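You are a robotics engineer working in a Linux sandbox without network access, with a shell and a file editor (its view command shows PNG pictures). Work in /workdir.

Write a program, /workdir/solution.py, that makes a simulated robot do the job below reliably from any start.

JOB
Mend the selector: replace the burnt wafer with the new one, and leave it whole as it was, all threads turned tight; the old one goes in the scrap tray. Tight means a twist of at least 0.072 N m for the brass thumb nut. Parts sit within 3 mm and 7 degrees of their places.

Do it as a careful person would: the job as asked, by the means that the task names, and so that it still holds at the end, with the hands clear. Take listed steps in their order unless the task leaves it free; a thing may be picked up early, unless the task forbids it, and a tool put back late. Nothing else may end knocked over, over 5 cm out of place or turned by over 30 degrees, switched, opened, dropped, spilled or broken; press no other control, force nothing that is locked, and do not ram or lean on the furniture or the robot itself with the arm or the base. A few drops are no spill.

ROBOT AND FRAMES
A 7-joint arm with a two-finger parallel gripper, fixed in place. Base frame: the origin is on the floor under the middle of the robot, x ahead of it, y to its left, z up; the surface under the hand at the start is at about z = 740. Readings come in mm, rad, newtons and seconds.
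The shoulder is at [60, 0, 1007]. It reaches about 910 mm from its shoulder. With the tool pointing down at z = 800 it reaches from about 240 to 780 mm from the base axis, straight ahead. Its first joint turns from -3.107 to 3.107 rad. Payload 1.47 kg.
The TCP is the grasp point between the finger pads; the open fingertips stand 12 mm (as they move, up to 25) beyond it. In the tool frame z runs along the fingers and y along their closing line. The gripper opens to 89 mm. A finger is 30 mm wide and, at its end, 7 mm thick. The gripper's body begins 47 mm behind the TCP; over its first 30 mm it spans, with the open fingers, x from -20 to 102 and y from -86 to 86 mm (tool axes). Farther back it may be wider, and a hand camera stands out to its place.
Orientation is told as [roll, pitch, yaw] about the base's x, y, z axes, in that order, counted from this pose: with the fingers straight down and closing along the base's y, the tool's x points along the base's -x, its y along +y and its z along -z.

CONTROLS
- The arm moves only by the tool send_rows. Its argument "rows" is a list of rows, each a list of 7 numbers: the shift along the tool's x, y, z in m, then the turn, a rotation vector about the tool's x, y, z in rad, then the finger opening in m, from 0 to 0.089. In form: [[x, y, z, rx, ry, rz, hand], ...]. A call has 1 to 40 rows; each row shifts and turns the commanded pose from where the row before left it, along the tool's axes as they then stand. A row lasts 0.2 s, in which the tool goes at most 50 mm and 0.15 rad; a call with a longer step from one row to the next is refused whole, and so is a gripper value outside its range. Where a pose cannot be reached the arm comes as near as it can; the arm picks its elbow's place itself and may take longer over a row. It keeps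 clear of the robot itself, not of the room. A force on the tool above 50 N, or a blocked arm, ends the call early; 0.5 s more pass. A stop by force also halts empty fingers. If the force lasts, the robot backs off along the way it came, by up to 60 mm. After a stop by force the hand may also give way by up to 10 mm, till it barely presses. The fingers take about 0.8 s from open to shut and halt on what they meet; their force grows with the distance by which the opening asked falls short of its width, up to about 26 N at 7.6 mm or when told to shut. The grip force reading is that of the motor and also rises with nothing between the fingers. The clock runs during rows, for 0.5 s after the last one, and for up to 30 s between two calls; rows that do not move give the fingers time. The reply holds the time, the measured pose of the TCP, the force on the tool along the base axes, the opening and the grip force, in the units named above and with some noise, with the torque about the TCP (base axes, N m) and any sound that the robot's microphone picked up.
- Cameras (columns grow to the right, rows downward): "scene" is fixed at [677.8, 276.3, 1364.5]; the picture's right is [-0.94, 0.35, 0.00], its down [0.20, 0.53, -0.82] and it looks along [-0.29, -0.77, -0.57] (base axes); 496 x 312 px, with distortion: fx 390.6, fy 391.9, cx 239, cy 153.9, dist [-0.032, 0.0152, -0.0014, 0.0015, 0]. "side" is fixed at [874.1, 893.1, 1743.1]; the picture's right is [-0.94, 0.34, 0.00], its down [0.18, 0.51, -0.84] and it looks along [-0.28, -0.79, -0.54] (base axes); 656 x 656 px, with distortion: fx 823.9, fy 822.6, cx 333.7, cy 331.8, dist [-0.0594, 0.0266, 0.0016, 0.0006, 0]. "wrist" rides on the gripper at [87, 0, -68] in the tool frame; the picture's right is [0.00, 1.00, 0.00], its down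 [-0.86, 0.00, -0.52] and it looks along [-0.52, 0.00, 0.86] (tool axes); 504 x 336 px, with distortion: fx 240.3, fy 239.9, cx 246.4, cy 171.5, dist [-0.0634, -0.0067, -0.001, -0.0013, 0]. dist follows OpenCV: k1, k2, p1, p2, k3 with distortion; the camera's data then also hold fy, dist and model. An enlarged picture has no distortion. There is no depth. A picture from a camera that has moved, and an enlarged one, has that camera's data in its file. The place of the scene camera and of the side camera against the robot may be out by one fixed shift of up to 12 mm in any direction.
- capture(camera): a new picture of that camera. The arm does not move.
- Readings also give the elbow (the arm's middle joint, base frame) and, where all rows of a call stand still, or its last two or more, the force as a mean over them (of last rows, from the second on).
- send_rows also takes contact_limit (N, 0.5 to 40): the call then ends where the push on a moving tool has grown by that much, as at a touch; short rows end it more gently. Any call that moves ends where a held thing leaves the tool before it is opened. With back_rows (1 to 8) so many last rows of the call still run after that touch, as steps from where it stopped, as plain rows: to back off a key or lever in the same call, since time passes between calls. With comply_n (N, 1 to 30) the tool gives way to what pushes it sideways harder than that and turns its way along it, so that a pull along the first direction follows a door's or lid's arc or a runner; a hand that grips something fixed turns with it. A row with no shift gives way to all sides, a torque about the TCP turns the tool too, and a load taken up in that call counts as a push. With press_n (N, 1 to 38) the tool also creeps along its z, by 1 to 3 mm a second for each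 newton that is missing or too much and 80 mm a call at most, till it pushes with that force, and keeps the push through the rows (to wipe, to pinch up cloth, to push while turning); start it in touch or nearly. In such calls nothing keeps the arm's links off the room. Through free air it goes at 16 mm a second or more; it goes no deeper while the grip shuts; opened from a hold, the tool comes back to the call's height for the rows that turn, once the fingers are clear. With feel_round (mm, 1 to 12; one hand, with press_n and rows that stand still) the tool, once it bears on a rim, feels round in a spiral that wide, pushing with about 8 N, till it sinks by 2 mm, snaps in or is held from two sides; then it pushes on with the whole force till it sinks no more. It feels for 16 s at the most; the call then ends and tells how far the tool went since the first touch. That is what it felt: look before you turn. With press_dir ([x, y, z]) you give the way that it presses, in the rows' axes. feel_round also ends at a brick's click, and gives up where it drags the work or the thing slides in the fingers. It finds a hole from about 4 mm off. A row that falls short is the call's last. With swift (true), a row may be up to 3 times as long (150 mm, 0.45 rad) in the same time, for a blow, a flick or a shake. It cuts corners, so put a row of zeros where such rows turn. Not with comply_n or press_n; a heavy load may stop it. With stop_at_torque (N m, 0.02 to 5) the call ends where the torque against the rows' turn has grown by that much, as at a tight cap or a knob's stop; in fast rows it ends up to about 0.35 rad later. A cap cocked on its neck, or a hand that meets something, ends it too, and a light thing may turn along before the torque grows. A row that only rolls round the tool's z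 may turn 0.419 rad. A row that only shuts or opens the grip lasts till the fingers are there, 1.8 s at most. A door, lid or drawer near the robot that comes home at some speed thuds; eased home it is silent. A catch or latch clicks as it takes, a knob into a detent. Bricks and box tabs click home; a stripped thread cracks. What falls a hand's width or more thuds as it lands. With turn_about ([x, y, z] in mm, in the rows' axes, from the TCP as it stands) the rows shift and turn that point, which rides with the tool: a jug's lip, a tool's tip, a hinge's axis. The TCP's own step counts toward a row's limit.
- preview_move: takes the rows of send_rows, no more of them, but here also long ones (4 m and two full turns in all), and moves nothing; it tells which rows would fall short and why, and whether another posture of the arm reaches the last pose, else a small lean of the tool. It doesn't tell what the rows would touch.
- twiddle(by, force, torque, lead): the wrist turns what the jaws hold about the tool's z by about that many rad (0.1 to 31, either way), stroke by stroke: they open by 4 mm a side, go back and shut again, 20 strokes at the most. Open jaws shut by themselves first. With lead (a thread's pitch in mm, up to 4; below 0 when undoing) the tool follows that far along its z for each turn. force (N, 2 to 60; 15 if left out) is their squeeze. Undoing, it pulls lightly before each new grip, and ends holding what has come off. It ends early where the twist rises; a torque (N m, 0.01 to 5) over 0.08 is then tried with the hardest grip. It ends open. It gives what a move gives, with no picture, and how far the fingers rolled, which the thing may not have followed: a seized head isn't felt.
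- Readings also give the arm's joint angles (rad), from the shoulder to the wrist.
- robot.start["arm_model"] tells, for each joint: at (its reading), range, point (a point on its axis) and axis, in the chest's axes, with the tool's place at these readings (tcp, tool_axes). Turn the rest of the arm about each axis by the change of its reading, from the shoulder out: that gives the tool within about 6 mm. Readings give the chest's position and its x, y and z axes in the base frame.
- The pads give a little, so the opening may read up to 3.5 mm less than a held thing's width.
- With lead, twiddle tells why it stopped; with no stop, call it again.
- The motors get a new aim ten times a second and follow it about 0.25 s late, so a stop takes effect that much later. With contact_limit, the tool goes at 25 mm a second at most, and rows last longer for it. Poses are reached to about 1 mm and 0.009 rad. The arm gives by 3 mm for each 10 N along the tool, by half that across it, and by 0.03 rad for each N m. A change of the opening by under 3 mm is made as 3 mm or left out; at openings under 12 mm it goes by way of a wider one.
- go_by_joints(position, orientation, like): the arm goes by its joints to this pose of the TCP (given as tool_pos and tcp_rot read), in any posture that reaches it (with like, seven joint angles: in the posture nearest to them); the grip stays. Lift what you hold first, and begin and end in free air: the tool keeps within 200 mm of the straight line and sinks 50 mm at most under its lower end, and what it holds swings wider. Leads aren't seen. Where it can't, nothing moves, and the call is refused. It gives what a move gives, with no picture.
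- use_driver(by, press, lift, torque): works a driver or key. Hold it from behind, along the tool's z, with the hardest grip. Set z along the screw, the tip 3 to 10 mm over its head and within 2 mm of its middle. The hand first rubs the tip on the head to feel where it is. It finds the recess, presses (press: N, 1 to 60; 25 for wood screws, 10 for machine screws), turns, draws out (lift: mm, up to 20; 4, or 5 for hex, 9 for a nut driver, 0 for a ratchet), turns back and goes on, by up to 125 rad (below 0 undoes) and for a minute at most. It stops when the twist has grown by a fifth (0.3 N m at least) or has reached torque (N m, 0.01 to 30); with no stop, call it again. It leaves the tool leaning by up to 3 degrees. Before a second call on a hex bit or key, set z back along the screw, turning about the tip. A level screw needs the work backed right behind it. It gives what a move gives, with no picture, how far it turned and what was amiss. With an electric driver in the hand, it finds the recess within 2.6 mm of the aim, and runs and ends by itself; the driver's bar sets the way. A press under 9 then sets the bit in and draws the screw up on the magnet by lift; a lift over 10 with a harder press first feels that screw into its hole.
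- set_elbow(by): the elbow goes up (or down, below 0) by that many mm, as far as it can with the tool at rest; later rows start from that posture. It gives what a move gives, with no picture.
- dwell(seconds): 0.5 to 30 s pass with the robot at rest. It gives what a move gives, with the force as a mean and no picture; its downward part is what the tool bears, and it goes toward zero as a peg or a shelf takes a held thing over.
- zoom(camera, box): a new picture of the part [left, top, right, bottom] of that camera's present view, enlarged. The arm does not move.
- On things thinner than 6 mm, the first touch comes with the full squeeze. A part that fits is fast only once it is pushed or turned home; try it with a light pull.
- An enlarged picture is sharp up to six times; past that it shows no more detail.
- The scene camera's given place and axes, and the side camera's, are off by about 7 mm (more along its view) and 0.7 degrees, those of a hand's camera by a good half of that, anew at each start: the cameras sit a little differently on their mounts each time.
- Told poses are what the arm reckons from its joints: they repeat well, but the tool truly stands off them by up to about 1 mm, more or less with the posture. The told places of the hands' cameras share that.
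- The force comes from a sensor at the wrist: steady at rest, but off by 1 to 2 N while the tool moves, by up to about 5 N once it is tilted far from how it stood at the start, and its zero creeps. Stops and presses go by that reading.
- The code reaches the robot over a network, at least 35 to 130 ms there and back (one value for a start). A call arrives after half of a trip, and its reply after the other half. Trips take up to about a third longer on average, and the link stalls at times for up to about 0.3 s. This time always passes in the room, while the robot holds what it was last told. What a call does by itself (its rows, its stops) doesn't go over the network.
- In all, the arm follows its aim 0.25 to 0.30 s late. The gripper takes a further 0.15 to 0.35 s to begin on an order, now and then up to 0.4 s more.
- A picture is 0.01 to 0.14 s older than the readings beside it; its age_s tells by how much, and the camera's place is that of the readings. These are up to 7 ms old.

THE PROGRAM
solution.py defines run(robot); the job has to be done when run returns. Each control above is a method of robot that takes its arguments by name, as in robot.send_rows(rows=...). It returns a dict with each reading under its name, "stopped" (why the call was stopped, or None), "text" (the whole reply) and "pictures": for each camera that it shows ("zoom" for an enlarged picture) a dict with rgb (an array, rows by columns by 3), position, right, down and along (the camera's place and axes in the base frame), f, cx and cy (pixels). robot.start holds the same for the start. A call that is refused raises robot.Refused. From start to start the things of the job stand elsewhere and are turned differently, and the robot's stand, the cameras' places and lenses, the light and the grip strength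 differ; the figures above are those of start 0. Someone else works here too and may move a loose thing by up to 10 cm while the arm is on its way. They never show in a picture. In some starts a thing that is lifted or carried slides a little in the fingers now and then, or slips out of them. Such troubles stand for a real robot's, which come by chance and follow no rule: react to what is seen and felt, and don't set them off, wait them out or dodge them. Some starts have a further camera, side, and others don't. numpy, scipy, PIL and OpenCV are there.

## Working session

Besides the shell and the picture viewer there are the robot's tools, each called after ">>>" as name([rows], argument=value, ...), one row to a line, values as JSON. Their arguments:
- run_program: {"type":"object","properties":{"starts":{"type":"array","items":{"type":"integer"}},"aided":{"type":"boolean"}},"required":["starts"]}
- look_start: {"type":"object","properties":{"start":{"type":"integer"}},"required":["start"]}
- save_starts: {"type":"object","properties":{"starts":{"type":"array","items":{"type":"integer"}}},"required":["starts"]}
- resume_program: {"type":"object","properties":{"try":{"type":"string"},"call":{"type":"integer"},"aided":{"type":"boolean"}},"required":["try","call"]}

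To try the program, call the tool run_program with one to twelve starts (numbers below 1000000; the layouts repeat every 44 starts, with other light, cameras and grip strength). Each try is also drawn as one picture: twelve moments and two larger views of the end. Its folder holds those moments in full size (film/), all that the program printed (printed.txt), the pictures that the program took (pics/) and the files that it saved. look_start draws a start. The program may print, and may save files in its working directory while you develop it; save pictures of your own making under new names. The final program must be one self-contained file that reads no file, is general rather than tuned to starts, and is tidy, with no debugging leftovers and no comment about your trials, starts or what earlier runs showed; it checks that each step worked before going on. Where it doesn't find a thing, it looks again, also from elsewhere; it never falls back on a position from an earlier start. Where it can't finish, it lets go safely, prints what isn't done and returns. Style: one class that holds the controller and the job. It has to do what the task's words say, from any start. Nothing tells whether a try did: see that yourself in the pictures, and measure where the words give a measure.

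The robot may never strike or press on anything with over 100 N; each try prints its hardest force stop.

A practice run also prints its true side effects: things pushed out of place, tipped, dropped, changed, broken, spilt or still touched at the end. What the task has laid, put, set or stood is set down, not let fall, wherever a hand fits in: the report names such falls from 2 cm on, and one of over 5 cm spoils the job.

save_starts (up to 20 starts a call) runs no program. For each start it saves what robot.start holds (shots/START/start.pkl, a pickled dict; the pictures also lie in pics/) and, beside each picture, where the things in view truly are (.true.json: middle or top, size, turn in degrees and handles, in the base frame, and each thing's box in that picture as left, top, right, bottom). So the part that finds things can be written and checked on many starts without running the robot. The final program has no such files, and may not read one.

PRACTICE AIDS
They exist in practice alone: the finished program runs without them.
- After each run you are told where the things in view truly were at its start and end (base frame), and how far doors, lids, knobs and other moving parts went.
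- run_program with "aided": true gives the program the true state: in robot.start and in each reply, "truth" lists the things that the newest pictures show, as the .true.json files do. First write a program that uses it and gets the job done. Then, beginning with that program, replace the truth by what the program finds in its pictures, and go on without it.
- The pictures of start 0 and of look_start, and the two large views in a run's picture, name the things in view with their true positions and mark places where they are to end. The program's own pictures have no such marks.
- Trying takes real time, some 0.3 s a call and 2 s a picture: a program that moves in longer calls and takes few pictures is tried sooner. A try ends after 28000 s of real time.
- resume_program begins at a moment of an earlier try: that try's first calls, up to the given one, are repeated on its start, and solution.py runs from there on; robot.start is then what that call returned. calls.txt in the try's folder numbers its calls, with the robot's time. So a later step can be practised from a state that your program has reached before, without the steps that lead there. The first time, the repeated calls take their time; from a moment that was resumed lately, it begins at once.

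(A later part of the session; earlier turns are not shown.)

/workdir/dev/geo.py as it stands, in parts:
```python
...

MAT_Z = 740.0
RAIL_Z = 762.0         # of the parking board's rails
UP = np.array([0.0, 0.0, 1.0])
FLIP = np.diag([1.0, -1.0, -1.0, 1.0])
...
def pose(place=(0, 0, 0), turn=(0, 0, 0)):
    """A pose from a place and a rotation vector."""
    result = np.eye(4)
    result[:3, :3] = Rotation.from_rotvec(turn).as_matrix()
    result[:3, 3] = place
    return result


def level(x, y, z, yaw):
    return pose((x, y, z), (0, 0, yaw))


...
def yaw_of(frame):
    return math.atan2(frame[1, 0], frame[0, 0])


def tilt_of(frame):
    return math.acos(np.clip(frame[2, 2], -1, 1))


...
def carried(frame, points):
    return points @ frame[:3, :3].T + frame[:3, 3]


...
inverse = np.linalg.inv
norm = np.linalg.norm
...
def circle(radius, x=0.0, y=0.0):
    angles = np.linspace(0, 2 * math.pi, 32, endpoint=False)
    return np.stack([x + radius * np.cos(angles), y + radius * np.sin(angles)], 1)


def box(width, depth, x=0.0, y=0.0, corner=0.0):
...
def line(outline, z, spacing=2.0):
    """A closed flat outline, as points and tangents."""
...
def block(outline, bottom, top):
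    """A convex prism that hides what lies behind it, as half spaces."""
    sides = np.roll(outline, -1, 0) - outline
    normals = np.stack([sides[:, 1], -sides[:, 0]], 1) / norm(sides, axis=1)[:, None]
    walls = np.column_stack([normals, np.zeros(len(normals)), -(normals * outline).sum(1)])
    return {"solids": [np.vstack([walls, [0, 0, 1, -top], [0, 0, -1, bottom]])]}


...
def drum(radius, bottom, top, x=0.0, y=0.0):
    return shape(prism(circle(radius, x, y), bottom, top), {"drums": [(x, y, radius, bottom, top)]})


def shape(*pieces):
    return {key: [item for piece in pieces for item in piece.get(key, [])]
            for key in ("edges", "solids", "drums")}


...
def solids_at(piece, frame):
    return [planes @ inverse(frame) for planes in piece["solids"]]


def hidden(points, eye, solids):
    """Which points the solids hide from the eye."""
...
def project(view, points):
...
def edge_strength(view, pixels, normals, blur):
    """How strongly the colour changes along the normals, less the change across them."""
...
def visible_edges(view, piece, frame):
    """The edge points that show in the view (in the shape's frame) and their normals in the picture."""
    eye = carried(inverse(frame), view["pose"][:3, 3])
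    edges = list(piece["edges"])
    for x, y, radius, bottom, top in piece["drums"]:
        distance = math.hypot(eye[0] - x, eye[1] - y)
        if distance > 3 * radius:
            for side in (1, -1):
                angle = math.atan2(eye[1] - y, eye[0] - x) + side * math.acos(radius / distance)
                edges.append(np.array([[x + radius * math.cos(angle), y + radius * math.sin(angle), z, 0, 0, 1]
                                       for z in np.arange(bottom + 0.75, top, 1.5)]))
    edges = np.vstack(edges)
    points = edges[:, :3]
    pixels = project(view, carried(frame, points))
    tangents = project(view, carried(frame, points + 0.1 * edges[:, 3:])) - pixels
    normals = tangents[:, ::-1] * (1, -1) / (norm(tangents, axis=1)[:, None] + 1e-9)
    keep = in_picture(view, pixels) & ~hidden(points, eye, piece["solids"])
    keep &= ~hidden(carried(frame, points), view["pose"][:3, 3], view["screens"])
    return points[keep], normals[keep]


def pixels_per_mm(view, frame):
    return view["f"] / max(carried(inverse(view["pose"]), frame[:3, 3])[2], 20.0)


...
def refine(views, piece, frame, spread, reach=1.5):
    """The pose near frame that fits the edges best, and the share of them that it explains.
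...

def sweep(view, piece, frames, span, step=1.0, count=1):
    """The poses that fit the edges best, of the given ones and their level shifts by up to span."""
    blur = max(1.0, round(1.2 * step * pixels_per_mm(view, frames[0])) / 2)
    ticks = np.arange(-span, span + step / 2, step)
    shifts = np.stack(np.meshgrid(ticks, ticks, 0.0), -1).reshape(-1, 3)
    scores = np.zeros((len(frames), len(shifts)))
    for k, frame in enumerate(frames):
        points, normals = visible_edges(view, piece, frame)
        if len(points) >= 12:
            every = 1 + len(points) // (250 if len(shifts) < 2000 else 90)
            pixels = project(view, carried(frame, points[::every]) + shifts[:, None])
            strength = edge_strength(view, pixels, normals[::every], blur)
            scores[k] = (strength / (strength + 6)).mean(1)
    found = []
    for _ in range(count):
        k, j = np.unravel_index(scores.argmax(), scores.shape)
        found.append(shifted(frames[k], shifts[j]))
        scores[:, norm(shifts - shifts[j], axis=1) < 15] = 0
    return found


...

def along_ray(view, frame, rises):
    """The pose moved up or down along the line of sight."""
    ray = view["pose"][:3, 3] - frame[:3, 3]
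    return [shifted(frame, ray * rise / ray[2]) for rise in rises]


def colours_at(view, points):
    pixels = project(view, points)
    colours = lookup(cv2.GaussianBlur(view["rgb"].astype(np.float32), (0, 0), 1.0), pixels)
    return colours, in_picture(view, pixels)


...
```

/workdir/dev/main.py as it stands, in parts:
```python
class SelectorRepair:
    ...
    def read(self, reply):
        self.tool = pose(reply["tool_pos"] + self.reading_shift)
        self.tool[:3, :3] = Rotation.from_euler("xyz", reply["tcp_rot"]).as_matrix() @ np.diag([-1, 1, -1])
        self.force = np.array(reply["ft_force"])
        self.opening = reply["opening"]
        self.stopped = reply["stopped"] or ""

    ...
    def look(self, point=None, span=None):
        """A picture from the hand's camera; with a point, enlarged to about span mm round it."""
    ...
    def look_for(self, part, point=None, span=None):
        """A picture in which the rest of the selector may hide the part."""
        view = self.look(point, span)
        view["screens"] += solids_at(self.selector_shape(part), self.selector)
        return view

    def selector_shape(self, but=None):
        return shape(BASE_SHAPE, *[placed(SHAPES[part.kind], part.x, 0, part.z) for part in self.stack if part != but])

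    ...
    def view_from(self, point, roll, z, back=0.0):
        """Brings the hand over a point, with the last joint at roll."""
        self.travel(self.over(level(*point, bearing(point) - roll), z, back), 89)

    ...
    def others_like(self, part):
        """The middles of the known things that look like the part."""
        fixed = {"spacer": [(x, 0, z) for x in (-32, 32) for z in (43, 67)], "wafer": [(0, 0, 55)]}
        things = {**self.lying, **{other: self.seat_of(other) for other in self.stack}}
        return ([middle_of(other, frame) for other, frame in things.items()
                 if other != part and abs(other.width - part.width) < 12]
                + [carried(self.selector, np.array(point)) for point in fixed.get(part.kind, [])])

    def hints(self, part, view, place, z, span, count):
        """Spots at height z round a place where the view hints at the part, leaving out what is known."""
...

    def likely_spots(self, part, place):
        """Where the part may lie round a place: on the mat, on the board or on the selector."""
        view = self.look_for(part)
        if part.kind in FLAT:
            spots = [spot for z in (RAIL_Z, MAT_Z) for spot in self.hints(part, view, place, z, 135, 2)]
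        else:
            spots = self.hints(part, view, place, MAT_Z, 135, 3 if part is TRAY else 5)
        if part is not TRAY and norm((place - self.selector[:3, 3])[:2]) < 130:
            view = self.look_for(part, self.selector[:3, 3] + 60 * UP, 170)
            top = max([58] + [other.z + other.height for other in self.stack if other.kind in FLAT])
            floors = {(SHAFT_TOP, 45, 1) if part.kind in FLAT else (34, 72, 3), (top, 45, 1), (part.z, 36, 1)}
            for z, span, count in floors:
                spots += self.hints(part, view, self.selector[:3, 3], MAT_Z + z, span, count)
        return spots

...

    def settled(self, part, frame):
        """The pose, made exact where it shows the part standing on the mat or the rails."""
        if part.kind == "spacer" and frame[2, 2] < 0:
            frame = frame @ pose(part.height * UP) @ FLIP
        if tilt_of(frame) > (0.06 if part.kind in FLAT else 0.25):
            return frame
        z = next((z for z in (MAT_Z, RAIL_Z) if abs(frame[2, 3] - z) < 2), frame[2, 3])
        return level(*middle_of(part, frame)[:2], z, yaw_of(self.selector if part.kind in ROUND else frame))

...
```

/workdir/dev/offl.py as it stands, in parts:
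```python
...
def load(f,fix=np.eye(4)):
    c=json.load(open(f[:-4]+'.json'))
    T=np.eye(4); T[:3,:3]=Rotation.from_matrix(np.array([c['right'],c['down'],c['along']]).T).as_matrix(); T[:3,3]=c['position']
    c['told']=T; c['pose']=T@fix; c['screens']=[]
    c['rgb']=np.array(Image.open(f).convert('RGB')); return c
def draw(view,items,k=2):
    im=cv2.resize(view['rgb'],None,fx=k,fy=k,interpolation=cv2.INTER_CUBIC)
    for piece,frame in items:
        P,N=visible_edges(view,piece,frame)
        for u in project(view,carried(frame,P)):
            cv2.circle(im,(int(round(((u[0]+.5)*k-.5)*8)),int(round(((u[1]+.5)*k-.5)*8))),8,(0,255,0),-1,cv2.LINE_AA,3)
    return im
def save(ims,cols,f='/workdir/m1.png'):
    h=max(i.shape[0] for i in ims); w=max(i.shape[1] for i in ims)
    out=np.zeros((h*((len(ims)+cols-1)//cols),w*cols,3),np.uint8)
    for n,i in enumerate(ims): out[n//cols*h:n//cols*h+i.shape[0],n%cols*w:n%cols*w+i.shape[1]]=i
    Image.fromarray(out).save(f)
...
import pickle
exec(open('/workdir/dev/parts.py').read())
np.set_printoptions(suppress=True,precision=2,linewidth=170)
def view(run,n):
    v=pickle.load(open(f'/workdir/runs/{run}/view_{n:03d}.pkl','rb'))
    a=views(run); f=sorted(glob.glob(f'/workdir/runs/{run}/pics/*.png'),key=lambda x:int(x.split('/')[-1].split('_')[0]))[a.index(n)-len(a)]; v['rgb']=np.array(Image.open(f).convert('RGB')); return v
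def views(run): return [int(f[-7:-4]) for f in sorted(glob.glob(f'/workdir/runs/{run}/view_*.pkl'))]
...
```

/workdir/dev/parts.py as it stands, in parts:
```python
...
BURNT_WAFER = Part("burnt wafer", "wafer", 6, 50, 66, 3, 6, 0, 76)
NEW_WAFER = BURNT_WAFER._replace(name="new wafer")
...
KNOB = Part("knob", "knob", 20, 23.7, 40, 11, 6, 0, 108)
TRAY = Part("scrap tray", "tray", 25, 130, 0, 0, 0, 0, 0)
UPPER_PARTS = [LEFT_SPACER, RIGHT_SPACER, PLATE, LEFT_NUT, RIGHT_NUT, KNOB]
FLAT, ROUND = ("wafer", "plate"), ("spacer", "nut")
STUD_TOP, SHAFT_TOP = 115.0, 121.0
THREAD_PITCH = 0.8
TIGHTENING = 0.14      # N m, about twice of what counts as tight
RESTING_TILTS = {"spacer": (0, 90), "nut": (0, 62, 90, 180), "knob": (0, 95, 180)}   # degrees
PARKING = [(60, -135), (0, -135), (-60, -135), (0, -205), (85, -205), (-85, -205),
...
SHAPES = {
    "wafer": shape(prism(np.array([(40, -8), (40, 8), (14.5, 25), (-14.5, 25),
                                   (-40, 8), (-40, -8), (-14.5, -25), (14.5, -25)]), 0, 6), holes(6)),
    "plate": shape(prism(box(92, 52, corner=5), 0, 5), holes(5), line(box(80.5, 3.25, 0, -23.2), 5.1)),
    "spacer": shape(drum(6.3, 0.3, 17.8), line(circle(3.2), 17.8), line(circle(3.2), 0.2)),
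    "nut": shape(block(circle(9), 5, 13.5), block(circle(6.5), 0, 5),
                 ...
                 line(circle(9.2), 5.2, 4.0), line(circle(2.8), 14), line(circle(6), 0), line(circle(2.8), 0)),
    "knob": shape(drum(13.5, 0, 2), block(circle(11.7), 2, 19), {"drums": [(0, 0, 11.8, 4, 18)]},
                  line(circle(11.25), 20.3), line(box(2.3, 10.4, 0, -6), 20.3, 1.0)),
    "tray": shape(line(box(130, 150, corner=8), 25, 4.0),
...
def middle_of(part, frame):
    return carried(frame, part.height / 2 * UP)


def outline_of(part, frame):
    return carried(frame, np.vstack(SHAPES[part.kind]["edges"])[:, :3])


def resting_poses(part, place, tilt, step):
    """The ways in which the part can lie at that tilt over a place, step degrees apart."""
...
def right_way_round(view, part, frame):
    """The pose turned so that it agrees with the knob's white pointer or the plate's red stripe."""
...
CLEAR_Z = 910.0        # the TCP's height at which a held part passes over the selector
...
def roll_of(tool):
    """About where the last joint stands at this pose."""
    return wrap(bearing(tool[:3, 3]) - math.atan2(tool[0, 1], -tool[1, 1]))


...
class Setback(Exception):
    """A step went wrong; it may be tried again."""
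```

```bash
cd /workdir/runs; for r in $(ls -d 025*); do echo "## $r"; grep -E "^==|^!!|INJECTED D|TRUTH|FIT (confirm|fit_lying)|WATCH|Error" $r/log.txt | sed 's/ hand .*//' | cut -c1-150 | tail -28; done
```

```text
## 025_start112
    64 FIT confirm<search<locate knob (-5.73 -339.00 31.44 | -179.8 -0.8 -178.9) q0.15
    64 FIT confirm<search<locate knob (-5.72 -339.02 31.46 | -179.8 -0.8 -178.9) q0.17
    64 FIT confirm<search<locate knob (-5.69 -339.04 31.45 | -179.8 -0.8 -178.9) q0.13
    66 FIT confirm<search<locate knob (-10.00 -347.40 -2.60 | -3.3 1.8 -34.0) q0.16
    66 FIT confirm<search<locate knob (-9.98 -347.37 -2.63 | -3.3 1.8 -34.4) q0.11
    66 FIT confirm<search<locate knob (-9.98 -347.38 -2.61 | -3.3 1.8 -34.1) q0.18
    66 FIT confirm<search<locate knob (-11.99 -337.00 14.33 | -132.9 89.4 -156.3) q0.05
    66 FIT confirm<search<locate knob (-11.90 -336.94 14.26 | -132.8 89.4 -156.2) q0.04
    66 FIT confirm<search<locate knob (-12.04 -337.00 14.34 | -132.9 89.4 -156.3) q0.05
    66 FIT confirm<search<locate knob (-11.68 -341.09 23.75 | -172.8 6.2 -179.4) q0.14
    66 FIT confirm<search<locate knob (-11.64 -341.13 23.75 | -172.8 6.2 -179.4) q0.08
    66 FIT confirm<search<locate knob (-11.74 -341.09 23.78 | -172.8 6.2 -179.4) q0.19
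    81 FIT confirm<search<locate knob (27.83 -89.50 1.68 | -1.5 0.2 138.3) q0.16
    81 FIT confirm<search<locate knob (27.84 -89.52 1.69 | -1.5 0.2 138.2) q0.07
    81 FIT confirm<search<locate knob (27.84 -89.51 1.67 | -1.5 0.2 138.3) q0.15
    81 FIT confirm<search<locate knob (27.23 -78.20 15.01 | -170.5 83.2 112.6) q0.45
    81 FIT confirm<search<locate knob (27.29 -78.20 15.03 | -170.5 83.2 112.6) q0.68
    81 FIT confirm<search<locate knob (27.18 -78.20 15.00 | -169.6 83.1 113.6) q0.38
    81 FIT confirm<search<locate knob (28.46 -86.85 21.87 | -178.2 12.2 -178.7) q0.42
    81 FIT confirm<search<locate knob (28.64 -86.86 21.90 | -178.2 12.2 -178.7) q0.62
    81 FIT confirm<search<locate knob (28.30 -86.83 21.83 | -178.2 12.2 -178.7) q0.35
      TRUTH selector knob [ 30. -88.  59.] yaw -2 tilt 100
      TRUTH selector knob [   2. -134.   46.] yaw 147 tilt 35
      TRUTH selector knob [   1. -133.   16.] yaw 147 tilt 35
      TRUTH selector knob [  -5. -135.   10.] yaw 152 tilt 0
    91 FIT fit_lying<look_closely<locate knob (-5.05 -135.67 0.00 | 0.0 0.0 -9.6) q0.50
    91 FIT fit_lying<look_closely<locate knob (-5.11 -135.61 0.00 | 0.0 0.0 153.8) q0.65
== END 94 offset [ 0.27  0.27 -0.81] [0.09 0.45 0.28] selector [ 441.52 -512.15  740.  ]
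## 025_start113
    63 FIT confirm<search<locate knob (18.15 -37.91 35.08 | -138.6 79.3 129.9) q0.37
    63 FIT confirm<search<locate knob (18.18 -37.87 35.09 | -140.8 79.7 127.7) q0.00
    63 FIT confirm<search<locate knob (15.63 -50.19 47.65 | -179.2 -4.5 179.3) q0.12
    63 FIT confirm<search<locate knob (15.65 -50.20 47.65 | -179.2 -4.5 179.3) q0.13
    63 FIT confirm<search<locate knob (15.63 -50.19 47.65 | -179.2 -4.5 179.3) q0.00
    65 FIT confirm<search<locate knob (31.19 -197.32 8.97 | 0.4 0.5 -4.9) q0.52
    65 FIT confirm<search<locate knob (31.17 -197.23 8.94 | 0.4 0.5 -4.7) q0.32
    65 FIT confirm<search<locate knob (31.18 -197.38 9.01 | 0.4 0.5 -4.8) q0.69
    65 FIT confirm<search<locate knob (27.71 -190.23 13.14 | -162.0 79.1 120.3) q0.26
    65 FIT confirm<search<locate knob (27.80 -190.12 13.11 | -162.0 79.1 120.3) q0.22
    65 FIT confirm<search<locate knob (27.68 -190.30 13.17 | -162.0 79.1 120.3) q0.27
    65 FIT confirm<search<locate knob (31.24 -196.13 15.25 | -168.9 -2.4 -179.2) q0.53
    65 FIT confirm<search<locate knob (31.16 -196.16 15.26 | -168.9 -2.4 -179.2) q0.36
    65 FIT confirm<search<locate knob (31.28 -196.10 15.22 | -168.9 -2.4 -179.2) q0.71
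      TRUTH selector knob [  31. -202.   54.] yaw -4 tilt 0
      TRUTH selector knob [ -64. -136.   48.] yaw 80 tilt 65
      TRUTH selector knob [ -64. -136.   17.] yaw 80 tilt 65
      TRUTH selector knob [ -73. -137.   13.] yaw 98 tilt 99
    82 FIT confirm<search<locate knob (-73.83 -136.53 -9.09 | 4.9 -2.8 -55.1) q0.20
    82 FIT confirm<search<locate knob (-73.89 -136.54 -9.08 | 4.9 -2.8 -54.6) q0.18
    82 FIT confirm<search<locate knob (-73.76 -136.51 -9.13 | 5.0 -2.7 -55.3) q0.19
    82 FIT confirm<search<locate knob (-61.61 -134.98 15.44 | -142.6 81.7 41.0) q0.52
    82 FIT confirm<search<locate knob (-61.61 -135.00 15.45 | -142.7 81.7 40.8) q0.51
    82 FIT confirm<search<locate knob (-61.60 -134.92 15.48 | -141.9 81.6 41.6) q0.44
    82 FIT confirm<search<locate knob (-72.71 -134.84 7.82 | -178.3 -2.0 175.1) q0.23
    82 FIT confirm<search<locate knob (-72.56 -134.87 7.78 | -178.3 -2.0 175.1) q0.14
    82 FIT confirm<search<locate knob (-72.81 -134.79 7.85 | -178.3 -2.0 175.1) q0.28
== END 85 offset [ 0.47 -2.74 -4.2 ] [ 0.11 -0.3  -0.51] selector [ 442.44 -584.08  740.  ]
## 025_start114
    55 FIT confirm<search<locate knob (-23.78 -205.09 -6.15 | -166.3 87.6 133.1) q0.36
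    55 FIT confirm<search<locate knob (-23.89 -205.17 -6.08 | -166.1 87.6 133.4) q0.20
    55 FIT confirm<search<locate knob (-14.30 -209.06 19.54 | 179.4 -0.2 -177.8) q0.66
    55 FIT confirm<search<locate knob (-14.30 -209.07 19.57 | 179.4 -0.2 -177.8) q0.60
    55 FIT confirm<search<locate knob (-14.27 -209.01 19.56 | 179.4 -0.2 -177.8) q0.70
      TRUTH selector knob [ -15. -208.   56.] yaw -18 tilt 180
      TRUTH selector knob [ -62. -135.   45.] yaw -107 tilt 116
      TRUTH selector knob [ -62. -135.   14.] yaw -107 tilt 115
      TRUTH selector knob [ -66. -129.   13.] yaw -95 tilt 100
    72 FIT confirm<search<locate knob (-59.78 -128.29 -3.00 | -0.3 4.9 -83.4) q0.30
    72 FIT confirm<search<locate knob (-59.81 -128.27 -2.99 | -0.2 4.9 -82.9) q0.27
    72 FIT confirm<search<locate knob (-59.82 -128.29 -2.98 | -0.4 4.9 -84.8) q0.27
    72 FIT confirm<search<locate knob (-58.99 -114.70 7.47 | -72.8 88.7 -166.9) q0.35
    72 FIT confirm<search<locate knob (-58.96 -114.71 7.46 | -72.8 88.7 -166.9) q0.35
    72 FIT confirm<search<locate knob (-58.93 -114.72 7.46 | -73.1 88.6 -167.2) q0.32
    72 FIT confirm<search<locate knob (-62.81 -127.88 5.74 | -178.5 1.1 -178.3) q0.22
    72 FIT confirm<search<locate knob (-62.81 -127.88 5.75 | -178.5 1.1 -178.3) q0.16
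    72 FIT confirm<search<locate knob (-62.81 -127.90 5.76 | -178.5 1.1 -178.3) q0.27
    81 FIT confirm<search<locate knob (-61.29 -42.79 5.35 | -0.7 -3.6 105.0) q0.29
    81 FIT confirm<search<locate knob (-61.29 -42.81 5.35 | -0.7 -3.6 105.0) q0.21
    81 FIT confirm<search<locate knob (-61.24 -42.79 5.36 | -0.7 -3.6 105.0) q0.50
    81 FIT confirm<search<locate knob (-60.82 -34.40 14.77 | -151.8 87.4 118.2) q0.78
    81 FIT confirm<search<locate knob (-60.82 -34.40 14.77 | -151.8 87.4 118.2) q0.95
    81 FIT confirm<search<locate knob (-60.82 -34.40 14.77 | -150.6 87.4 119.3) q0.38
    81 FIT confirm<search<locate knob (-58.69 -42.17 23.49 | 178.1 -0.3 -180.0) q0.40
    81 FIT confirm<search<locate knob (-58.70 -42.19 23.49 | 178.1 -0.3 -180.0) q0.30
    81 FIT confirm<search<locate knob (-58.69 -42.17 23.49 | 178.1 -0.3 -180.0) q0.00
== END 84 offset [-1.71  0.01  4.94] [ 0.27  0.26 -0.5 ] selector [ 405.32 -477.8   740.  ]
## 025_start115
    47 FIT confirm<search<locate knob (-1.47 -37.54 27.78 | 173.6 82.4 86.2) q0.00
    47 FIT confirm<search<locate knob (10.72 -53.24 47.87 | 175.9 -1.2 -179.9) q0.05
    47 FIT confirm<search<locate knob (10.72 -53.28 47.86 | 175.9 -1.2 -179.9) q0.06
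    47 FIT confirm<search<locate knob (10.72 -53.24 47.87 | 175.9 -1.2 -179.9) q0.01
    49 FIT confirm<search<locate knob (25.57 -49.13 24.75 | 1.0 -5.9 83.3) q0.25
    49 FIT confirm<search<locate knob (25.65 -49.30 24.67 | 0.9 -5.9 83.7) q0.25
    49 FIT confirm<search<locate knob (25.57 -49.18 24.77 | 0.9 -5.9 84.0) q0.24
    49 FIT confirm<search<locate knob (20.93 -36.62 25.50 | 129.7 76.4 41.2) q0.52
    49 FIT confirm<search<locate knob (20.95 -36.64 25.49 | 128.8 76.2 40.3) q0.46
    49 FIT confirm<search<locate knob (20.93 -36.62 25.50 | 129.7 76.4 41.2) q0.00
    49 FIT confirm<search<locate knob (25.98 -50.04 48.29 | 175.7 4.7 179.6) q0.23
    49 FIT confirm<search<locate knob (26.00 -50.00 48.29 | 175.7 4.7 179.7) q0.28
    49 FIT confirm<search<locate knob (25.98 -50.05 48.29 | 175.7 4.7 179.6) q0.01
    51 FIT confirm<search<locate knob (53.90 -122.04 2.53 | 4.3 -0.3 -4.4) q0.57
    51 FIT confirm<search<locate knob (53.83 -122.25 2.49 | 4.3 -0.4 -3.7) q0.57
    51 FIT confirm<search<locate knob (53.89 -122.08 2.58 | 4.3 -0.3 -5.0) q0.59
    51 FIT confirm<search<locate knob (52.56 -112.24 3.60 | -175.4 86.2 124.3) q0.23
    51 FIT confirm<search<locate knob (52.56 -112.23 3.60 | -175.4 86.2 124.3) q0.26
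    51 FIT confirm<search<locate knob (52.63 -112.14 3.57 | -175.4 86.2 124.3) q0.17
    51 FIT confirm<search<locate knob (54.41 -124.04 10.40 | -178.9 -1.2 -177.6) q0.51
    51 FIT confirm<search<locate knob (54.34 -123.99 10.39 | -178.9 -1.2 -177.6) q0.53
    51 FIT confirm<search<locate knob (54.28 -124.13 10.43 | -178.9 -1.2 -177.6) q0.33
      TRUTH selector knob [  54. -123.   56.] yaw -5 tilt 0
      TRUTH selector knob [  59. -136.   39.] yaw -1 tilt 0
      TRUTH selector knob [  59. -136.   10.] yaw -1 tilt 0
    61 FIT fit_lying<look_closely<locate knob (59.84 -134.87 0.00 | 0.0 0.0 -1.2) q0.65
    61 FIT fit_lying<look_closely<locate knob (59.85 -134.85 0.00 | 0.0 0.0 -1.2) q0.63
== END 64 offset [0.86 2.05 0.24] [ 0.13 -0.15  0.33] selector [ 547.87 -477.77  740.  ]
```

```bash
cd /workdir/dev && rm -f ../m1.png && grep -h "== STEP\|== END" ../runs/025_start112/log.txt | cut -c1-90; cat > t12.py <<'EOF'
from offl import *
ims=[]
for run,n in (('025_start112',81),('025_start113',65),('025_start113',82),('025_start114',55),('025_start114',81),('025_start115',51)):
    v=view(run,n); ims.append(v['rgb'])
    print(run,n,[(np.round(carried(inverse(v['selector']),np.array(t['centre']))),t['tilt']) for t in v['truth'] if 'knob' in t['name']])
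save(ims,3)
EOF
python3 t12.py; python3 - <<'EOF'
import pickle
v=pickle.load(open('/workdir/runs/025_start112/view_081.pkl','rb'))
print([t for t in v['truth'] if 'knob' in t['name']])
EOF
```

```text
== STEP 0 survey [] at call 0 cpu 0 real 0
== STEP 1 remove ['knob'] at call 25 cpu 14 real 60
== STEP 1 remove ['knob'] at call 32 cpu 14 real 80
== END 94 offset [ 0.27  0.27 -0.81] [0.09 0.45 0.28] selector [ 441.52 -512.15  740.  ]
025_start112 81 [(array([ 30., -88.,  13.]), 99)]
025_start113 65 [(array([  31., -201.,   10.]), 0)]
025_start113 82 [(array([ -73., -137.,   13.]), 99)]
025_start114 55 [(array([ -15., -209.,   10.]), 180)]
025_start114 81 [(array([ -66., -129.,   13.]), 100)]
025_start115 51 [(array([  52., -124.,   10.]), 0)]
[{'name': 'selector knob', 'centre': [358.0, -471.0, 753.0], 'size': [27.0, 27.0, 20.0], 'yaw': -146.0, 'tilt': 99, 'foot_top_z': [734.0, 772.0]}]
```

View /workdir/m1.png

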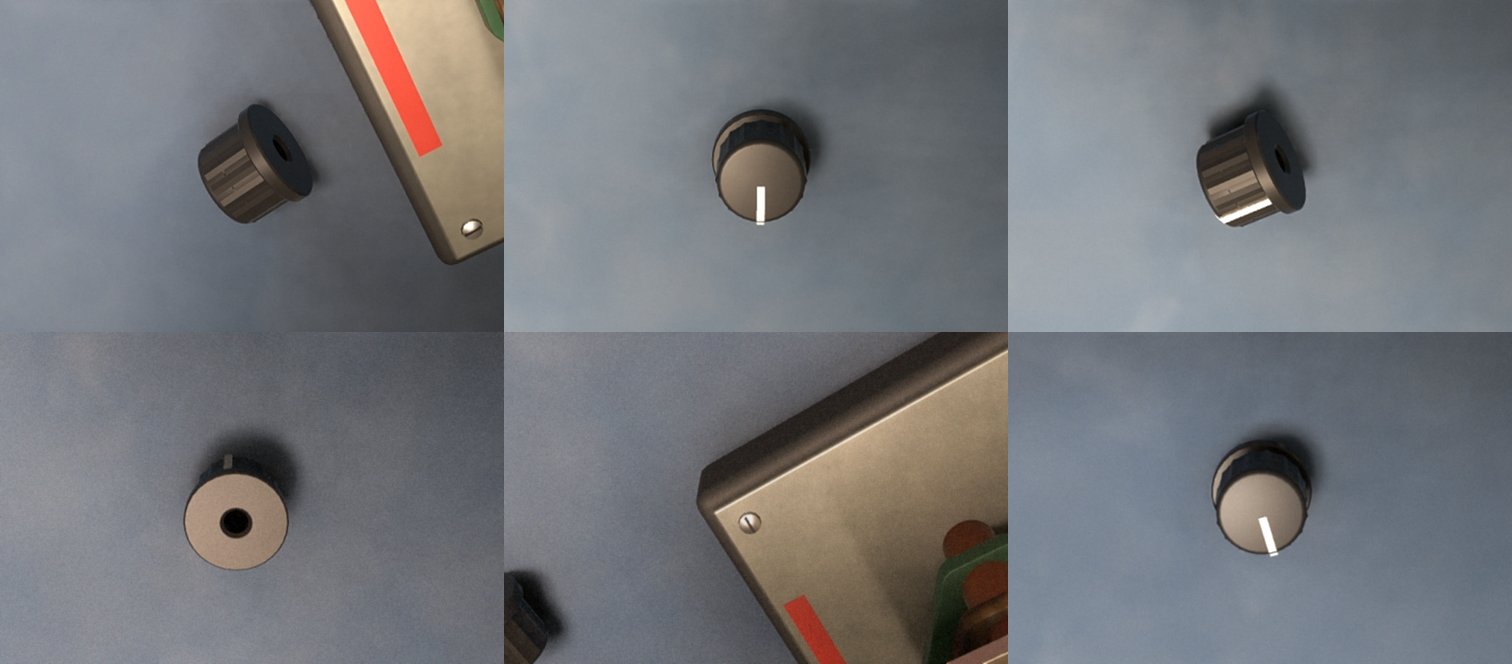

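```bash
cd /workdir/dev && python3 - <<'EOF'
import re
g=open('geo.py').read()
a=g.index('def sweep('); b=g.index('    found = []')
g=g[:a]+'''def agreement(view, piece, frame):
    """The share of the edges that the view bears out, counted less where much of the shape is hidden."""
    shown, all_edges = (len(visible_edges(each, piece, frame)[0]) for each in (view, {**view, "screens": []}))
    return refine([view], piece, frame, (0.2, 0.2, 0.2, 0, 0, 0.03), 0.5)[1] * min(1, 1.5 * shown / max(all_edges, 40))


def sweep(views, piece, frames, span, step=1.0, count=1):
    """The poses that fit the edges best, of the given ones and their level shifts by up to span."""
    ticks = np.arange(-span, span + step / 2, step)
    shifts = np.stack(np.meshgrid(ticks, ticks, 0.0), -1).reshape(-1, 3)
    scores = np.zeros((len(frames), len(shifts)))
    for view in views:
        blur = max(1.0, round(1.2 * step * pixels_per_mm(view, frames[0])) / 2)
        for k, frame in enumerate(frames):
            points, normals = visible_edges(view, piece, frame)
            if len(points) >= 12:
                every = 1 + len(points) // (250 if len(shifts) < 2000 else 90)
                pixels = project(view, carried(frame, points[::every]) + shifts[:, None])
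                strength = edge_strength(view, pixels, normals[::every], blur)
                scores[k] += (strength / (strength + 6)).mean(1)
'''+g[b:]
a=g.index('def along_ray('); b=g.index('def colours_at')
g=g[:a]+'''def along_ray(view, point, z):
    """The point at height z that the view shows in the same place."""
    ray = view["pose"][:3, 3] - point
    return point + ray * (z - point[2]) / ray[2]


'''+g[b:]
open('geo.py','w').write(g)

p=open('parts.py').read()
p=p.replace('"knob": (0, 95, 180)','"knob": (0, 99, 180)')
p=p.replace("line(box(2.3, 10.4, 0, -6), 20.3, 1.0)),","line(box(2.3, 10.4, 0, -6), 20.3, 1.0), line(circle(4), 0)),")
open('parts.py','w').write(p)

s=open('main.py').read()
s=re.sub(r'sweep\((view|second|self\.look\(\)|\{\*\*view, "screens": \[\]\}),',r'sweep([\1],',s)
def swap(start,end,new):
    global s
    a=s.index(start); b=s.index(end,a); s=s[:a]+new+s[b:]
def rep(a,b):
    global s
    assert s.count(a)==1,(a,s.count(a)); s=s.replace(a,b)
swap('    def likely_spots(','    def settled(','''    def selector_floors(self, part):
        """The heights at which the part can come to rest on the selector."""
        top = max([58] + [other.z + other.height for other in self.stack if other.kind in FLAT])
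        heights = {SHAFT_TOP if part.kind in FLAT else LID_TOP, top, part.z + 4.5 * (part.kind == "nut")}
        return [MAT_Z + height for height in sorted(heights)]

    def likely_spots(self, part, place):
        """Where the part may lie round a place: on the mat, on the board or on the selector."""
        view = self.look_for(part)
        floors = (RAIL_Z, MAT_Z) if part.kind in FLAT else (MAT_Z,)
        spots = [spot for z in floors for spot in self.hints(part, view, place, z, 135, 4 // len(floors))]
        if part is not TRAY and norm((place - self.selector[:3, 3])[:2]) < 130:
            view = self.look_for(part, self.selector[:3, 3] + 60 * UP, 170)
            for z in self.selector_floors(part):
                spots += self.hints(part, view, self.selector[:3, 3], z, *((72, 3) if z < MAT_Z + 40 else (45, 1)))
        return spots

    def fit_resting(self, part, views, spots):
        """The pose that agrees best with the views, of all ways to rest at one of the spots, and how well it does."""
        piece, fits = SHAPES[part.kind], []
        doubt = (3, 3, 0, 0, 0, 0.1) if len(views) == 1 and part.kind not in RESTING_TILTS else (2, 2, 2) + (0.1,) * 3
        for spot in spots:
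            for tilt in RESTING_TILTS.get(part.kind, (0,)):
                frame = sweep(views, piece, resting_poses(part, spot, tilt, 15 if part.width < 30 else 4), 9)[0]
                frame = refine(views, piece, right_way_round(views[-1], part, frame), doubt, 1.0)[0]
                shares = [agreement(view, piece, frame) for view in views]
                off_floor = abs(outline_of(part, frame)[:, 2].min() - spot[2, 3]) * (len(views) - 1)
                fits.append((frame, (min(shares) + np.mean(shares)) / 2 - 0.015 * off_floor))
        return max(fits, key=lambda fit: fit[1])

    def confirm(self, part, first, frame):
        """Looks at a likely part from another side. Returns the pose that both views agree on, or None."""
        middle, seen_from = middle_of(part, frame), roll_of(first["tool"])
        self.view_from(middle, seen_from - math.copysign(1.3, seen_from), max(CLEAR_Z, middle[2] + 90))
        second = self.look_for(part, middle, max(90, 2 * part.width + 20))
        floors = [z for z in [MAT_Z, BOARD_Z, RAIL_Z] + self.selector_floors(part) if abs(z - middle[2]) < 36]
        spots = [level(*along_ray(first, middle, z + part.height / 2)[:2], z, yaw_of(self.selector)) for z in floors]
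        frame, share = self.fit_resting(part, [first, second], spots or [frame])
        known = any(norm(middle_of(part, frame) - other) < 10 for other in self.others_like(part))
        return frame if share > 0.42 and not known else None

    def search(self, part, around):
        """Looks for a loose thing round a place, from one side after another, and then farther afield."""
        stands = [(around, roll) for roll in (1.57, 0.2, -1.57)]
        stands += [(carried(self.selector, np.array([x, y, 0])), roll)
                   for x, y, roll in ((0, -170, 1.57), (0, 0, 0), (190, -90, 1.57), (-190, -90, 1.57),
                                      (0, 40, -1.57), (190, 60, 0), (-190, 60, 0))]
        for point, roll in stands:
            place = np.array([*point[:2], MAT_Z])
            self.view_from(place, roll, CLEAR_Z + 10 if self.held or part.kind in RESTING_TILTS else 960, 10)
            looks = []
            for spot in self.likely_spots(part, place):
                view = self.look_for(part, middle_of(part, spot), max(70, 1.5 * part.width + 40))
                looks.append((view, *self.fit_resting(part, [view], [spot])))
                if looks[-1][2] > 0.6:
                    break
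            for view, frame, share in sorted(looks, key=lambda look: -look[2])[:3]:
                if share > (0.5 if part is TRAY else 0.4):
                    frame = frame if part is TRAY else self.confirm(part, view, frame)
                    if frame is not None:
                        return self.settled(part, frame)
        raise Setback(f"the {part.name} was not found")

''')
open('main.py','w').write(s)
p=open('parts.py').read()
p=p.replace("STUD_TOP, SHAFT_TOP = 115.0, 121.0","LID_TOP, STUD_TOP, SHAFT_TOP = 34.0, 115.0, 121.0")
open('parts.py','w').write(p)
g=open('geo.py').read()
g=g.replace("MAT_Z = 740.0\nRAIL_Z = 762.0         # of the parking board's rails\n","MAT_Z, BOARD_Z, RAIL_Z = 740.0, 750.0, 762.0   # the mat, the parking board and its rails\n")
open('geo.py','w').write(g)
EOF
cat > t13.py <<'EOF'
from offl import *
import time,sys
exec(open('/workdir/dev/main.py').read())
PARTS = {p.name: p for p in [NEW_WAFER, BURNT_WAFER, TRAY] + UPPER_PARTS}
def job(v):
    j=SelectorRepair.__new__(SelectorRepair); j.selector=v['selector']; j.lying={PARTS[n]:f for n,f in v['lying']}; j.stack=([BURNT_WAFER]+UPPER_PARTS)[:v['stack']]; j.failed_grips=[]; j.view_from=lambda *a:None
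    return j
def centre(v,z):
    d=v['pose'][:3,:3]@np.array([(251.5-v['cx'])/v['f'],(167.5-v['cy'])/v['f'],1]); return v['pose'][:3,3]+d*(z-v['pose'][2,3])/d[2]
def show(j,part,f): return '%s tilt %.0f'%(np.round(carried(inverse(j.selector),middle_of(part,f)),1),np.degrees(tilt_of(f)))
part=KNOB
for run in sys.argv[1:]:
    first=None; false=[]
    for n in views(run):
        v=view(run,n)
        if n<30 or not ('fit_resting' in v['where'] or 'confirm' in v['where']): continue
        j=job(v); v['screens']+=solids_at(j.selector_shape(),j.selector)
        tr=[t for t in v['truth'] if 'knob' in t['name']]
        c=centre(v,MAT_Z+11); hit=tr and norm(c-tr[0]['centre'])<14
        if 'fit_resting' in v['where']:
            if not hit and len(false)>=7: continue
            t=time.time(); f,q=j.fit_resting(part,[v],[level(*c[:2],MAT_Z,yaw_of(j.selector))])
            if hit: first=(v,f); print(run,n,'single %.2f'%q,show(j,part,f),'truth',np.round(carried(inverse(j.selector),np.array(tr[0]['centre']))),tr[0]['tilt'],'%.1fs'%(time.time()-t))
            else: false.append(round(q,2))
        elif hit and first:
            j.look_for=lambda *a:v; keep=j.fit_resting
            def fr(*a):
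                o=keep(*a); print('    joint %.2f'%o[1],show(j,part,o[0])); return o
            j.fit_resting=fr; t=time.time(); j.confirm(part,*first); print('    %.1fs'%(time.time()-t))
    print('  false',false)
EOF
(timeout 300 python3 t13.py 025_start112 025_start113 > /tmp/a.txt 2>&1 &  timeout 300 python3 t13.py 025_start114 025_start115 > /tmp/b.txt 2>&1; wait); cat /tmp/a.txt /tmp/b.txt
```

```text
025_start112 35 single 0.40 [ 35.8 -87.8  12.9] tilt 102 truth [ 30. -88.  13.] 99 0.3s
025_start112 38 single 0.37 [ 28.7 -88.1  12. ] tilt 101 truth [ 30. -88.  13.] 99 0.3s
025_start112 42 single 0.40 [ 34.  -87.8  13.9] tilt 1 truth [ 30. -88.  13.] 99 0.3s
025_start112 51 single 0.47 [ 28.2 -89.   16.5] tilt 96 truth [ 30. -88.  13.] 99 0.3s
025_start112 58 single 0.25 [ 27.3 -87.   10.7] tilt 4 truth [ 30. -88.  13.] 99 0.3s
025_start112 70 single 0.32 [ 29.9 -87.8  14.1] tilt 97 truth [ 30. -88.  13.] 99 0.2s
    joint 0.29 [ 29.4 -88.3  13.1] tilt 100
    1.5s
  false [np.float64(0.19), np.float64(0.32), np.float64(0.24), np.float64(0.71), np.float64(0.14), np.float64(0.15), np.float64(0.44)]
025_start113 35 single 0.72 [  31.8 -201.    10. ] tilt 5 truth [  31. -201.   10.] 0 0.3s
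025_start113 38 single 0.66 [  31.7 -200.9   11.9] tilt 2 truth [  31. -201.   10.] 0 0.3s
    joint 0.60 [  31.7 -200.8   11.9] tilt 2
    1.7s
    joint 0.60 [  31.2 -201.    10.7] tilt 2
    1.7s
025_start113 46 single 0.60 [  30.6 -202.2    8.9] tilt 3 truth [  31. -201.   10.] 0 0.3s
    joint 0.66 [  31.3 -200.3    9.7] tilt 2
    1.7s
025_start113 55 single 0.65 [  30.7 -199.5   11.8] tilt 2 truth [  31. -201.   10.] 0 0.3s
    joint 0.63 [  31.1 -200.4    9.5] tilt 2
    1.6s
025_start113 76 single 0.40 [ -72.3 -135.8   12.1] tilt 99 truth [ -73. -137.   13.] 99 0.2s
    joint 0.37 [ -71.9 -135.6   13.9] tilt 101
    1.5s
  false [np.float64(0.46), np.float64(0.36), np.float64(0.19), np.float64(0.37), np.float64(0.12), np.float64(0.18), np.float64(0.14)]
025_start114 35 single 0.60 [  38.7 -146.5   10.3] tilt 179 truth [  38. -146.   10.] 180 0.3s
    joint 0.63 [  39.2 -146.3   10.9] tilt 178
    1.7s
025_start114 49 single 0.52 [ -13.8 -208.9   10.4] tilt 180 truth [ -15. -209.   10.] 180 0.3s
    joint 0.53 [ -14.3 -209.     9.6] tilt 180
    1.7s
025_start114 66 single 0.30 [ -60.7 -126.1   11.8] tilt 100 truth [ -66. -129.   13.] 100 0.3s
    joint 0.24 [ -57.  -129.2   35. ] tilt 98
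    1.6s
025_start114 75 single 0.45 [ -65.3 -128.4   16.7] tilt 96 truth [ -66. -129.   13.] 100 0.3s
  false [np.float64(0.18), np.float64(0.21), np.float64(0.15), np.float64(0.13), np.float64(0.25), np.float64(0.25), np.float64(0.28)]
025_start115 36 single 0.59 [  51.8 -123.5    7. ] tilt 2 truth [  52. -124.   10.] 0 0.3s
    joint 0.64 [  53.  -123.7   10.9] tilt 2
    1.6s
  false [np.float64(0.39), np.float64(0.41), np.float64(0.32), np.float64(0.66), np.float64(0.0), np.float64(0.0), np.float64(0.0)]
```

```bash
cd /workdir/dev && rm -f ../m1.png && cat > t14.py <<'EOF'
exec(open('t13.py').read().split("part=KNOB")[0])
part=KNOB; ims=[]
def crop(im,v,f):
    u=project(v,middle_of(part,f))*2; x,y=int(np.clip(u[0],250,750)),int(np.clip(u[1],200,470)); return im[y-200:y+200,x-250:x+250]
for run,ns in (('025_start112',(51,81)),('025_start113',(82,)),('025_start114',(72,))):
    for n in ns:
        v=view(run,n); j=job(v); c=np.array([t for t in v['truth'] if 'knob' in t['name']][0]['centre'])
        f,q=j.fit_resting(part,[v],[level(*c[:2],MAT_Z,0)]); ims.append(crop(draw(v,[(SHAPES['knob'],f)]),v,f)); print(run,n,q)
for run in ('025_start112','025_start115'):
    for n in views(run):
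        v=view(run,n)
        if n<30 or n>45 or 'fit_resting' not in v['where']: continue
        j=job(v); v['screens']+=solids_at(j.selector_shape(),j.selector); c=centre(v,MAT_Z+11)
        f,q=j.fit_resting(part,[v],[level(*c[:2],MAT_Z,yaw_of(j.selector))])
        if q>0.62: ims.append(crop(draw(v,[(SHAPES['knob'],f)]),v,f)); print(run,n,q,show(j,part,f))
save(ims[:6],3)
EOF
timeout 200 python3 t14.py
```

```text
025_start112 51 0.46804308392336186
025_start112 81 0.4690060968615357
025_start113 82 0.4458548464681624
025_start114 72 0.28505808204223787
025_start112 43 0.7067274970958191 [ 55.8 -45.1  13.7] tilt 93
025_start115 40 0.6635299216553207 [-51.6 -45.1  11.9] tilt 104
```

View /workdir/m1.png

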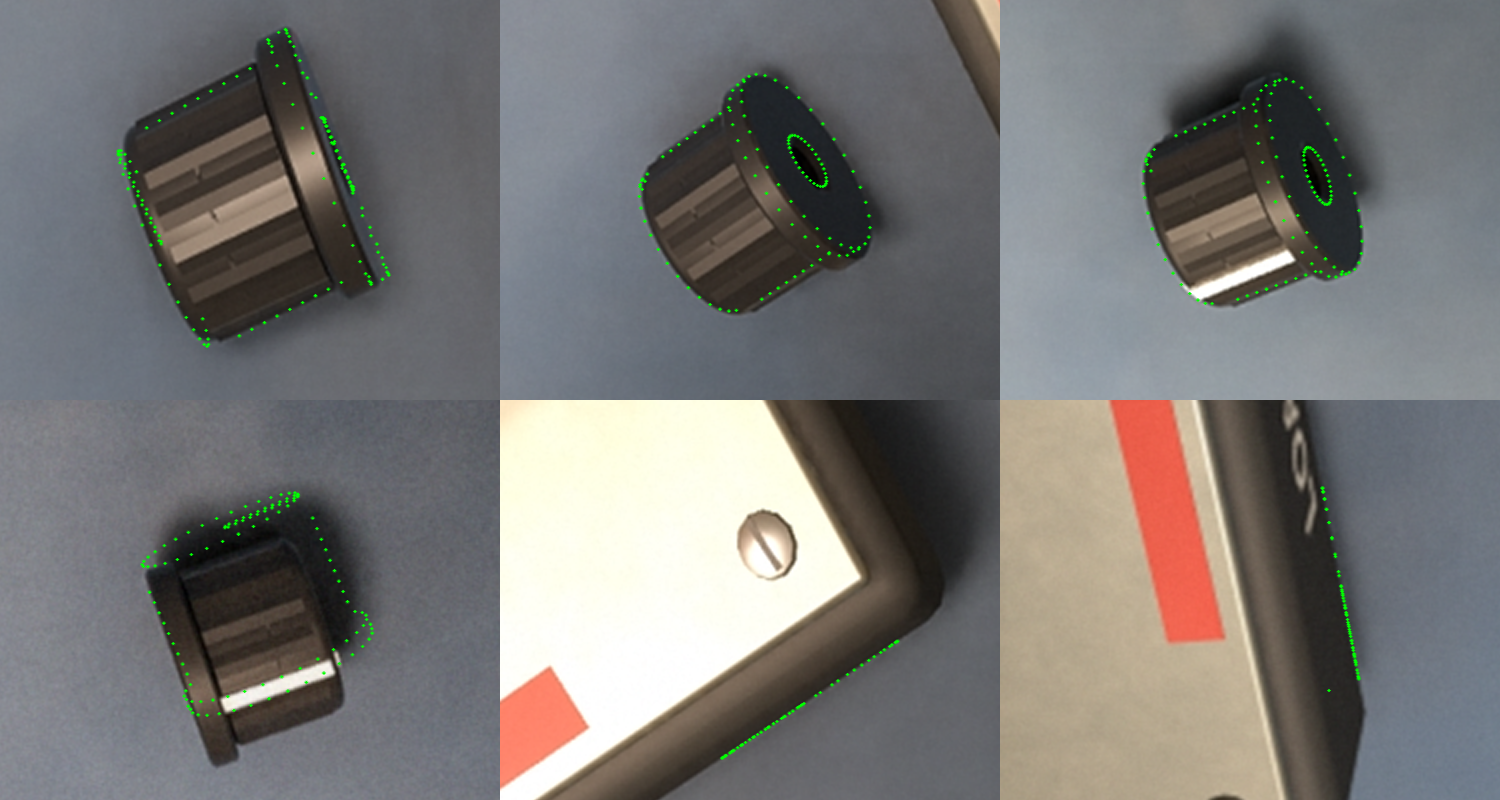

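```bash
cd /workdir/dev && python3 - <<'EOF'
g=open('geo.py').read()
g=g.replace('''    keep &= ~hidden(carried(frame, points), view["pose"][:3, 3], view["screens"])
''','''    keep = np.flatnonzero(keep & ~hidden(carried(frame, points), view["pose"][:3, 3], view["screens"]))
    if abs(frame[2, 2]) < 0.7:   # on its side, a shape's flat outlines crowd together in the picture
        cells = (pixels[keep] / (1.8 * pixels_per_mm(view, frame))).astype(int) @ (1, 10000)
        keep = keep[np.unique(cells, return_index=True)[1]]
''')
open('geo.py','w').write(g)
p=open('parts.py').read()
p=p.replace('drum(13.5, 0, 2), block(circle(11.7), 2, 19), {"drums": [(0, 0, 11.8, 4, 18)]}','drum(13.5, 0, 2.8), block(circle(11.7), 2.8, 19), {"drums": [(0, 0, 12.1, 4, 18)]}')
open('parts.py','w').write(p)
EOF
cat > t15.py <<'EOF'
exec(open('t13.py').read().split("part=KNOB")[0])
old=shape(drum(13.5, 0, 2), block(circle(11.7), 2, 19), {"drums": [(0, 0, 11.8, 4, 18)]}, line(circle(11.25), 20.3), line(box(2.3, 10.4, 0, -6), 20.3, 1.0))
for run in ['022_start101','022_start103','022_start105','022_start107','022_start108']:
    ns=views(run)
    for k,n in enumerate(ns):
        v=view(run,n)
        if v['stack']==6 and v['where'].startswith('look_closely'): fr=v['selector']@pose((60,-135,0))
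        elif v['stack']==6 and v['where'].startswith('measure_held'): fr=v['tool']@v['in_hand']
        else: continue
        o=[]
        for piece in (old,SHAPES['knob']):
            f=sweep([v],piece,[fr],2,0.5)[0]; o.append(refine([v],piece,f,(3,3,0,0,0,0.1),1.0))
        print(run,v['where'][:12],'%.2f %.2f'%(o[0][1],o[1][1]),(inverse(o[0][0])@o[1][0])[:3,3])
EOF
(timeout 300 python3 t13.py 025_start112 025_start113 > /tmp/a.txt 2>&1 &  (timeout 300 python3 t13.py 025_start114 025_start115; timeout 100 python3 t15.py) > /tmp/b.txt 2>&1; wait); cat /tmp/a.txt /tmp/b.txt | grep -v "^ *[0-9.]*s$" | sed 's/np.float64//g'
```

```text
025_start112 35 single 0.42 [ 35.9 -89.2  13.2] tilt 96 truth [ 30. -88.  13.] 99 0.3s
025_start112 38 single 0.41 [ 28.9 -89.5  12.6] tilt 99 truth [ 30. -88.  13.] 99 0.3s
025_start112 42 single 0.50 [ 28.6 -88.8  11. ] tilt 101 truth [ 30. -88.  13.] 99 0.3s
025_start112 51 single 0.42 [ 29.5 -88.8  10.8] tilt 98 truth [ 30. -88.  13.] 99 0.2s
025_start112 58 single 0.39 [ 28.9 -88.4  11.5] tilt 100 truth [ 30. -88.  13.] 99 0.3s
025_start112 70 single 0.37 [ 30.7 -88.8  12.6] tilt 98 truth [ 30. -88.  13.] 99 0.2s
    joint 0.37 [ 29.5 -88.4  13. ] tilt 100
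  false [(0.25), (0.2), (0.21), (0.22), (0.16), (0.22), (0.14)]
025_start113 35 single 0.77 [  31.4 -201.1   11. ] tilt 2 truth [  31. -201.   10.] 0 0.3s
025_start113 38 single 0.78 [  31.4 -201.1   11.2] tilt 2 truth [  31. -201.   10.] 0 0.3s
    joint 0.67 [  31.5 -201.    11.3] tilt 2
    joint 0.66 [  31.  -201.2   10.1] tilt 2
025_start113 46 single 0.68 [  32.1 -199.9   11.8] tilt 1 truth [  31. -201.   10.] 0 0.2s
    joint 0.67 [  31.2 -200.2    9.8] tilt 2
025_start113 55 single 0.70 [  30.1 -199.    13.3] tilt 1 truth [  31. -201.   10.] 0 0.2s
    joint 0.64 [  31.2 -200.8    9.3] tilt 2
025_start113 76 single 0.46 [ -72.5 -136.    12. ] tilt 99 truth [ -73. -137.   13.] 99 0.3s
    joint 0.51 [ -72.1 -136.1   13.1] tilt 101
  false [(0.28), (0.14), (0.09), (0.35), (0.22), (0.22), (0.2)]
025_start114 35 single 0.59 [  38.7 -146.5   10.3] tilt 179 truth [  38. -146.   10.] 180 0.2s
    joint 0.62 [  38.8 -146.8   10.6] tilt 178
025_start114 49 single 0.56 [ -13.6 -208.9   10.6] tilt 180 truth [ -15. -209.   10.] 180 0.2s
    joint 0.55 [ -14.3 -209.1    9.6] tilt 180
025_start114 66 single 0.44 [ -65.9 -129.9   10.4] tilt 100 truth [ -66. -129.   13.] 100 0.3s
    joint 0.39 [ -64.8 -129.6   12.3] tilt 99
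025_start114 75 single 0.26 [ -62.2 -125.1   12.4] tilt 99 truth [ -66. -129.   13.] 100 0.2s
  false [(0.17), (0.14), (0.11), (0.12), (0.23), (0.17), (0.21)]
025_start115 36 single 0.72 [  53.5 -124.     7.6] tilt 6 truth [  52. -124.   10.] 0 0.3s
    joint 0.66 [  53.4 -124.1   11.3] tilt 1
  false [(0.32), (0.2), (0.2), (0.29), (0.0), (0.0), (0.0)]
022_start101 look_closely 0.58 0.61 [-0. -0.  0.]
022_start101 measure_held 0.67 0.70 [0.04 0.03 0.  ]
022_start103 look_closely 0.64 0.62 [-0.06 -0.21  0.  ]
022_start103 measure_held 0.58 0.64 [0.01 0.11 0.  ]
022_start105 look_closely 0.65 0.69 [-0.17 -0.26  0.  ]
022_start105 measure_held 0.61 0.62 [ 0.13 -0.07  0.  ]
022_start107 look_closely 0.67 0.63 [-0.07 -0.18  0.  ]
022_start107 measure_held 0.65 0.65 [0.   0.09 0.  ]
022_start108 look_closely 0.65 0.70 [-0.06 -0.07  0.  ]
022_start108 measure_held 0.72 0.65 [0.15 0.08 0.  ]
```

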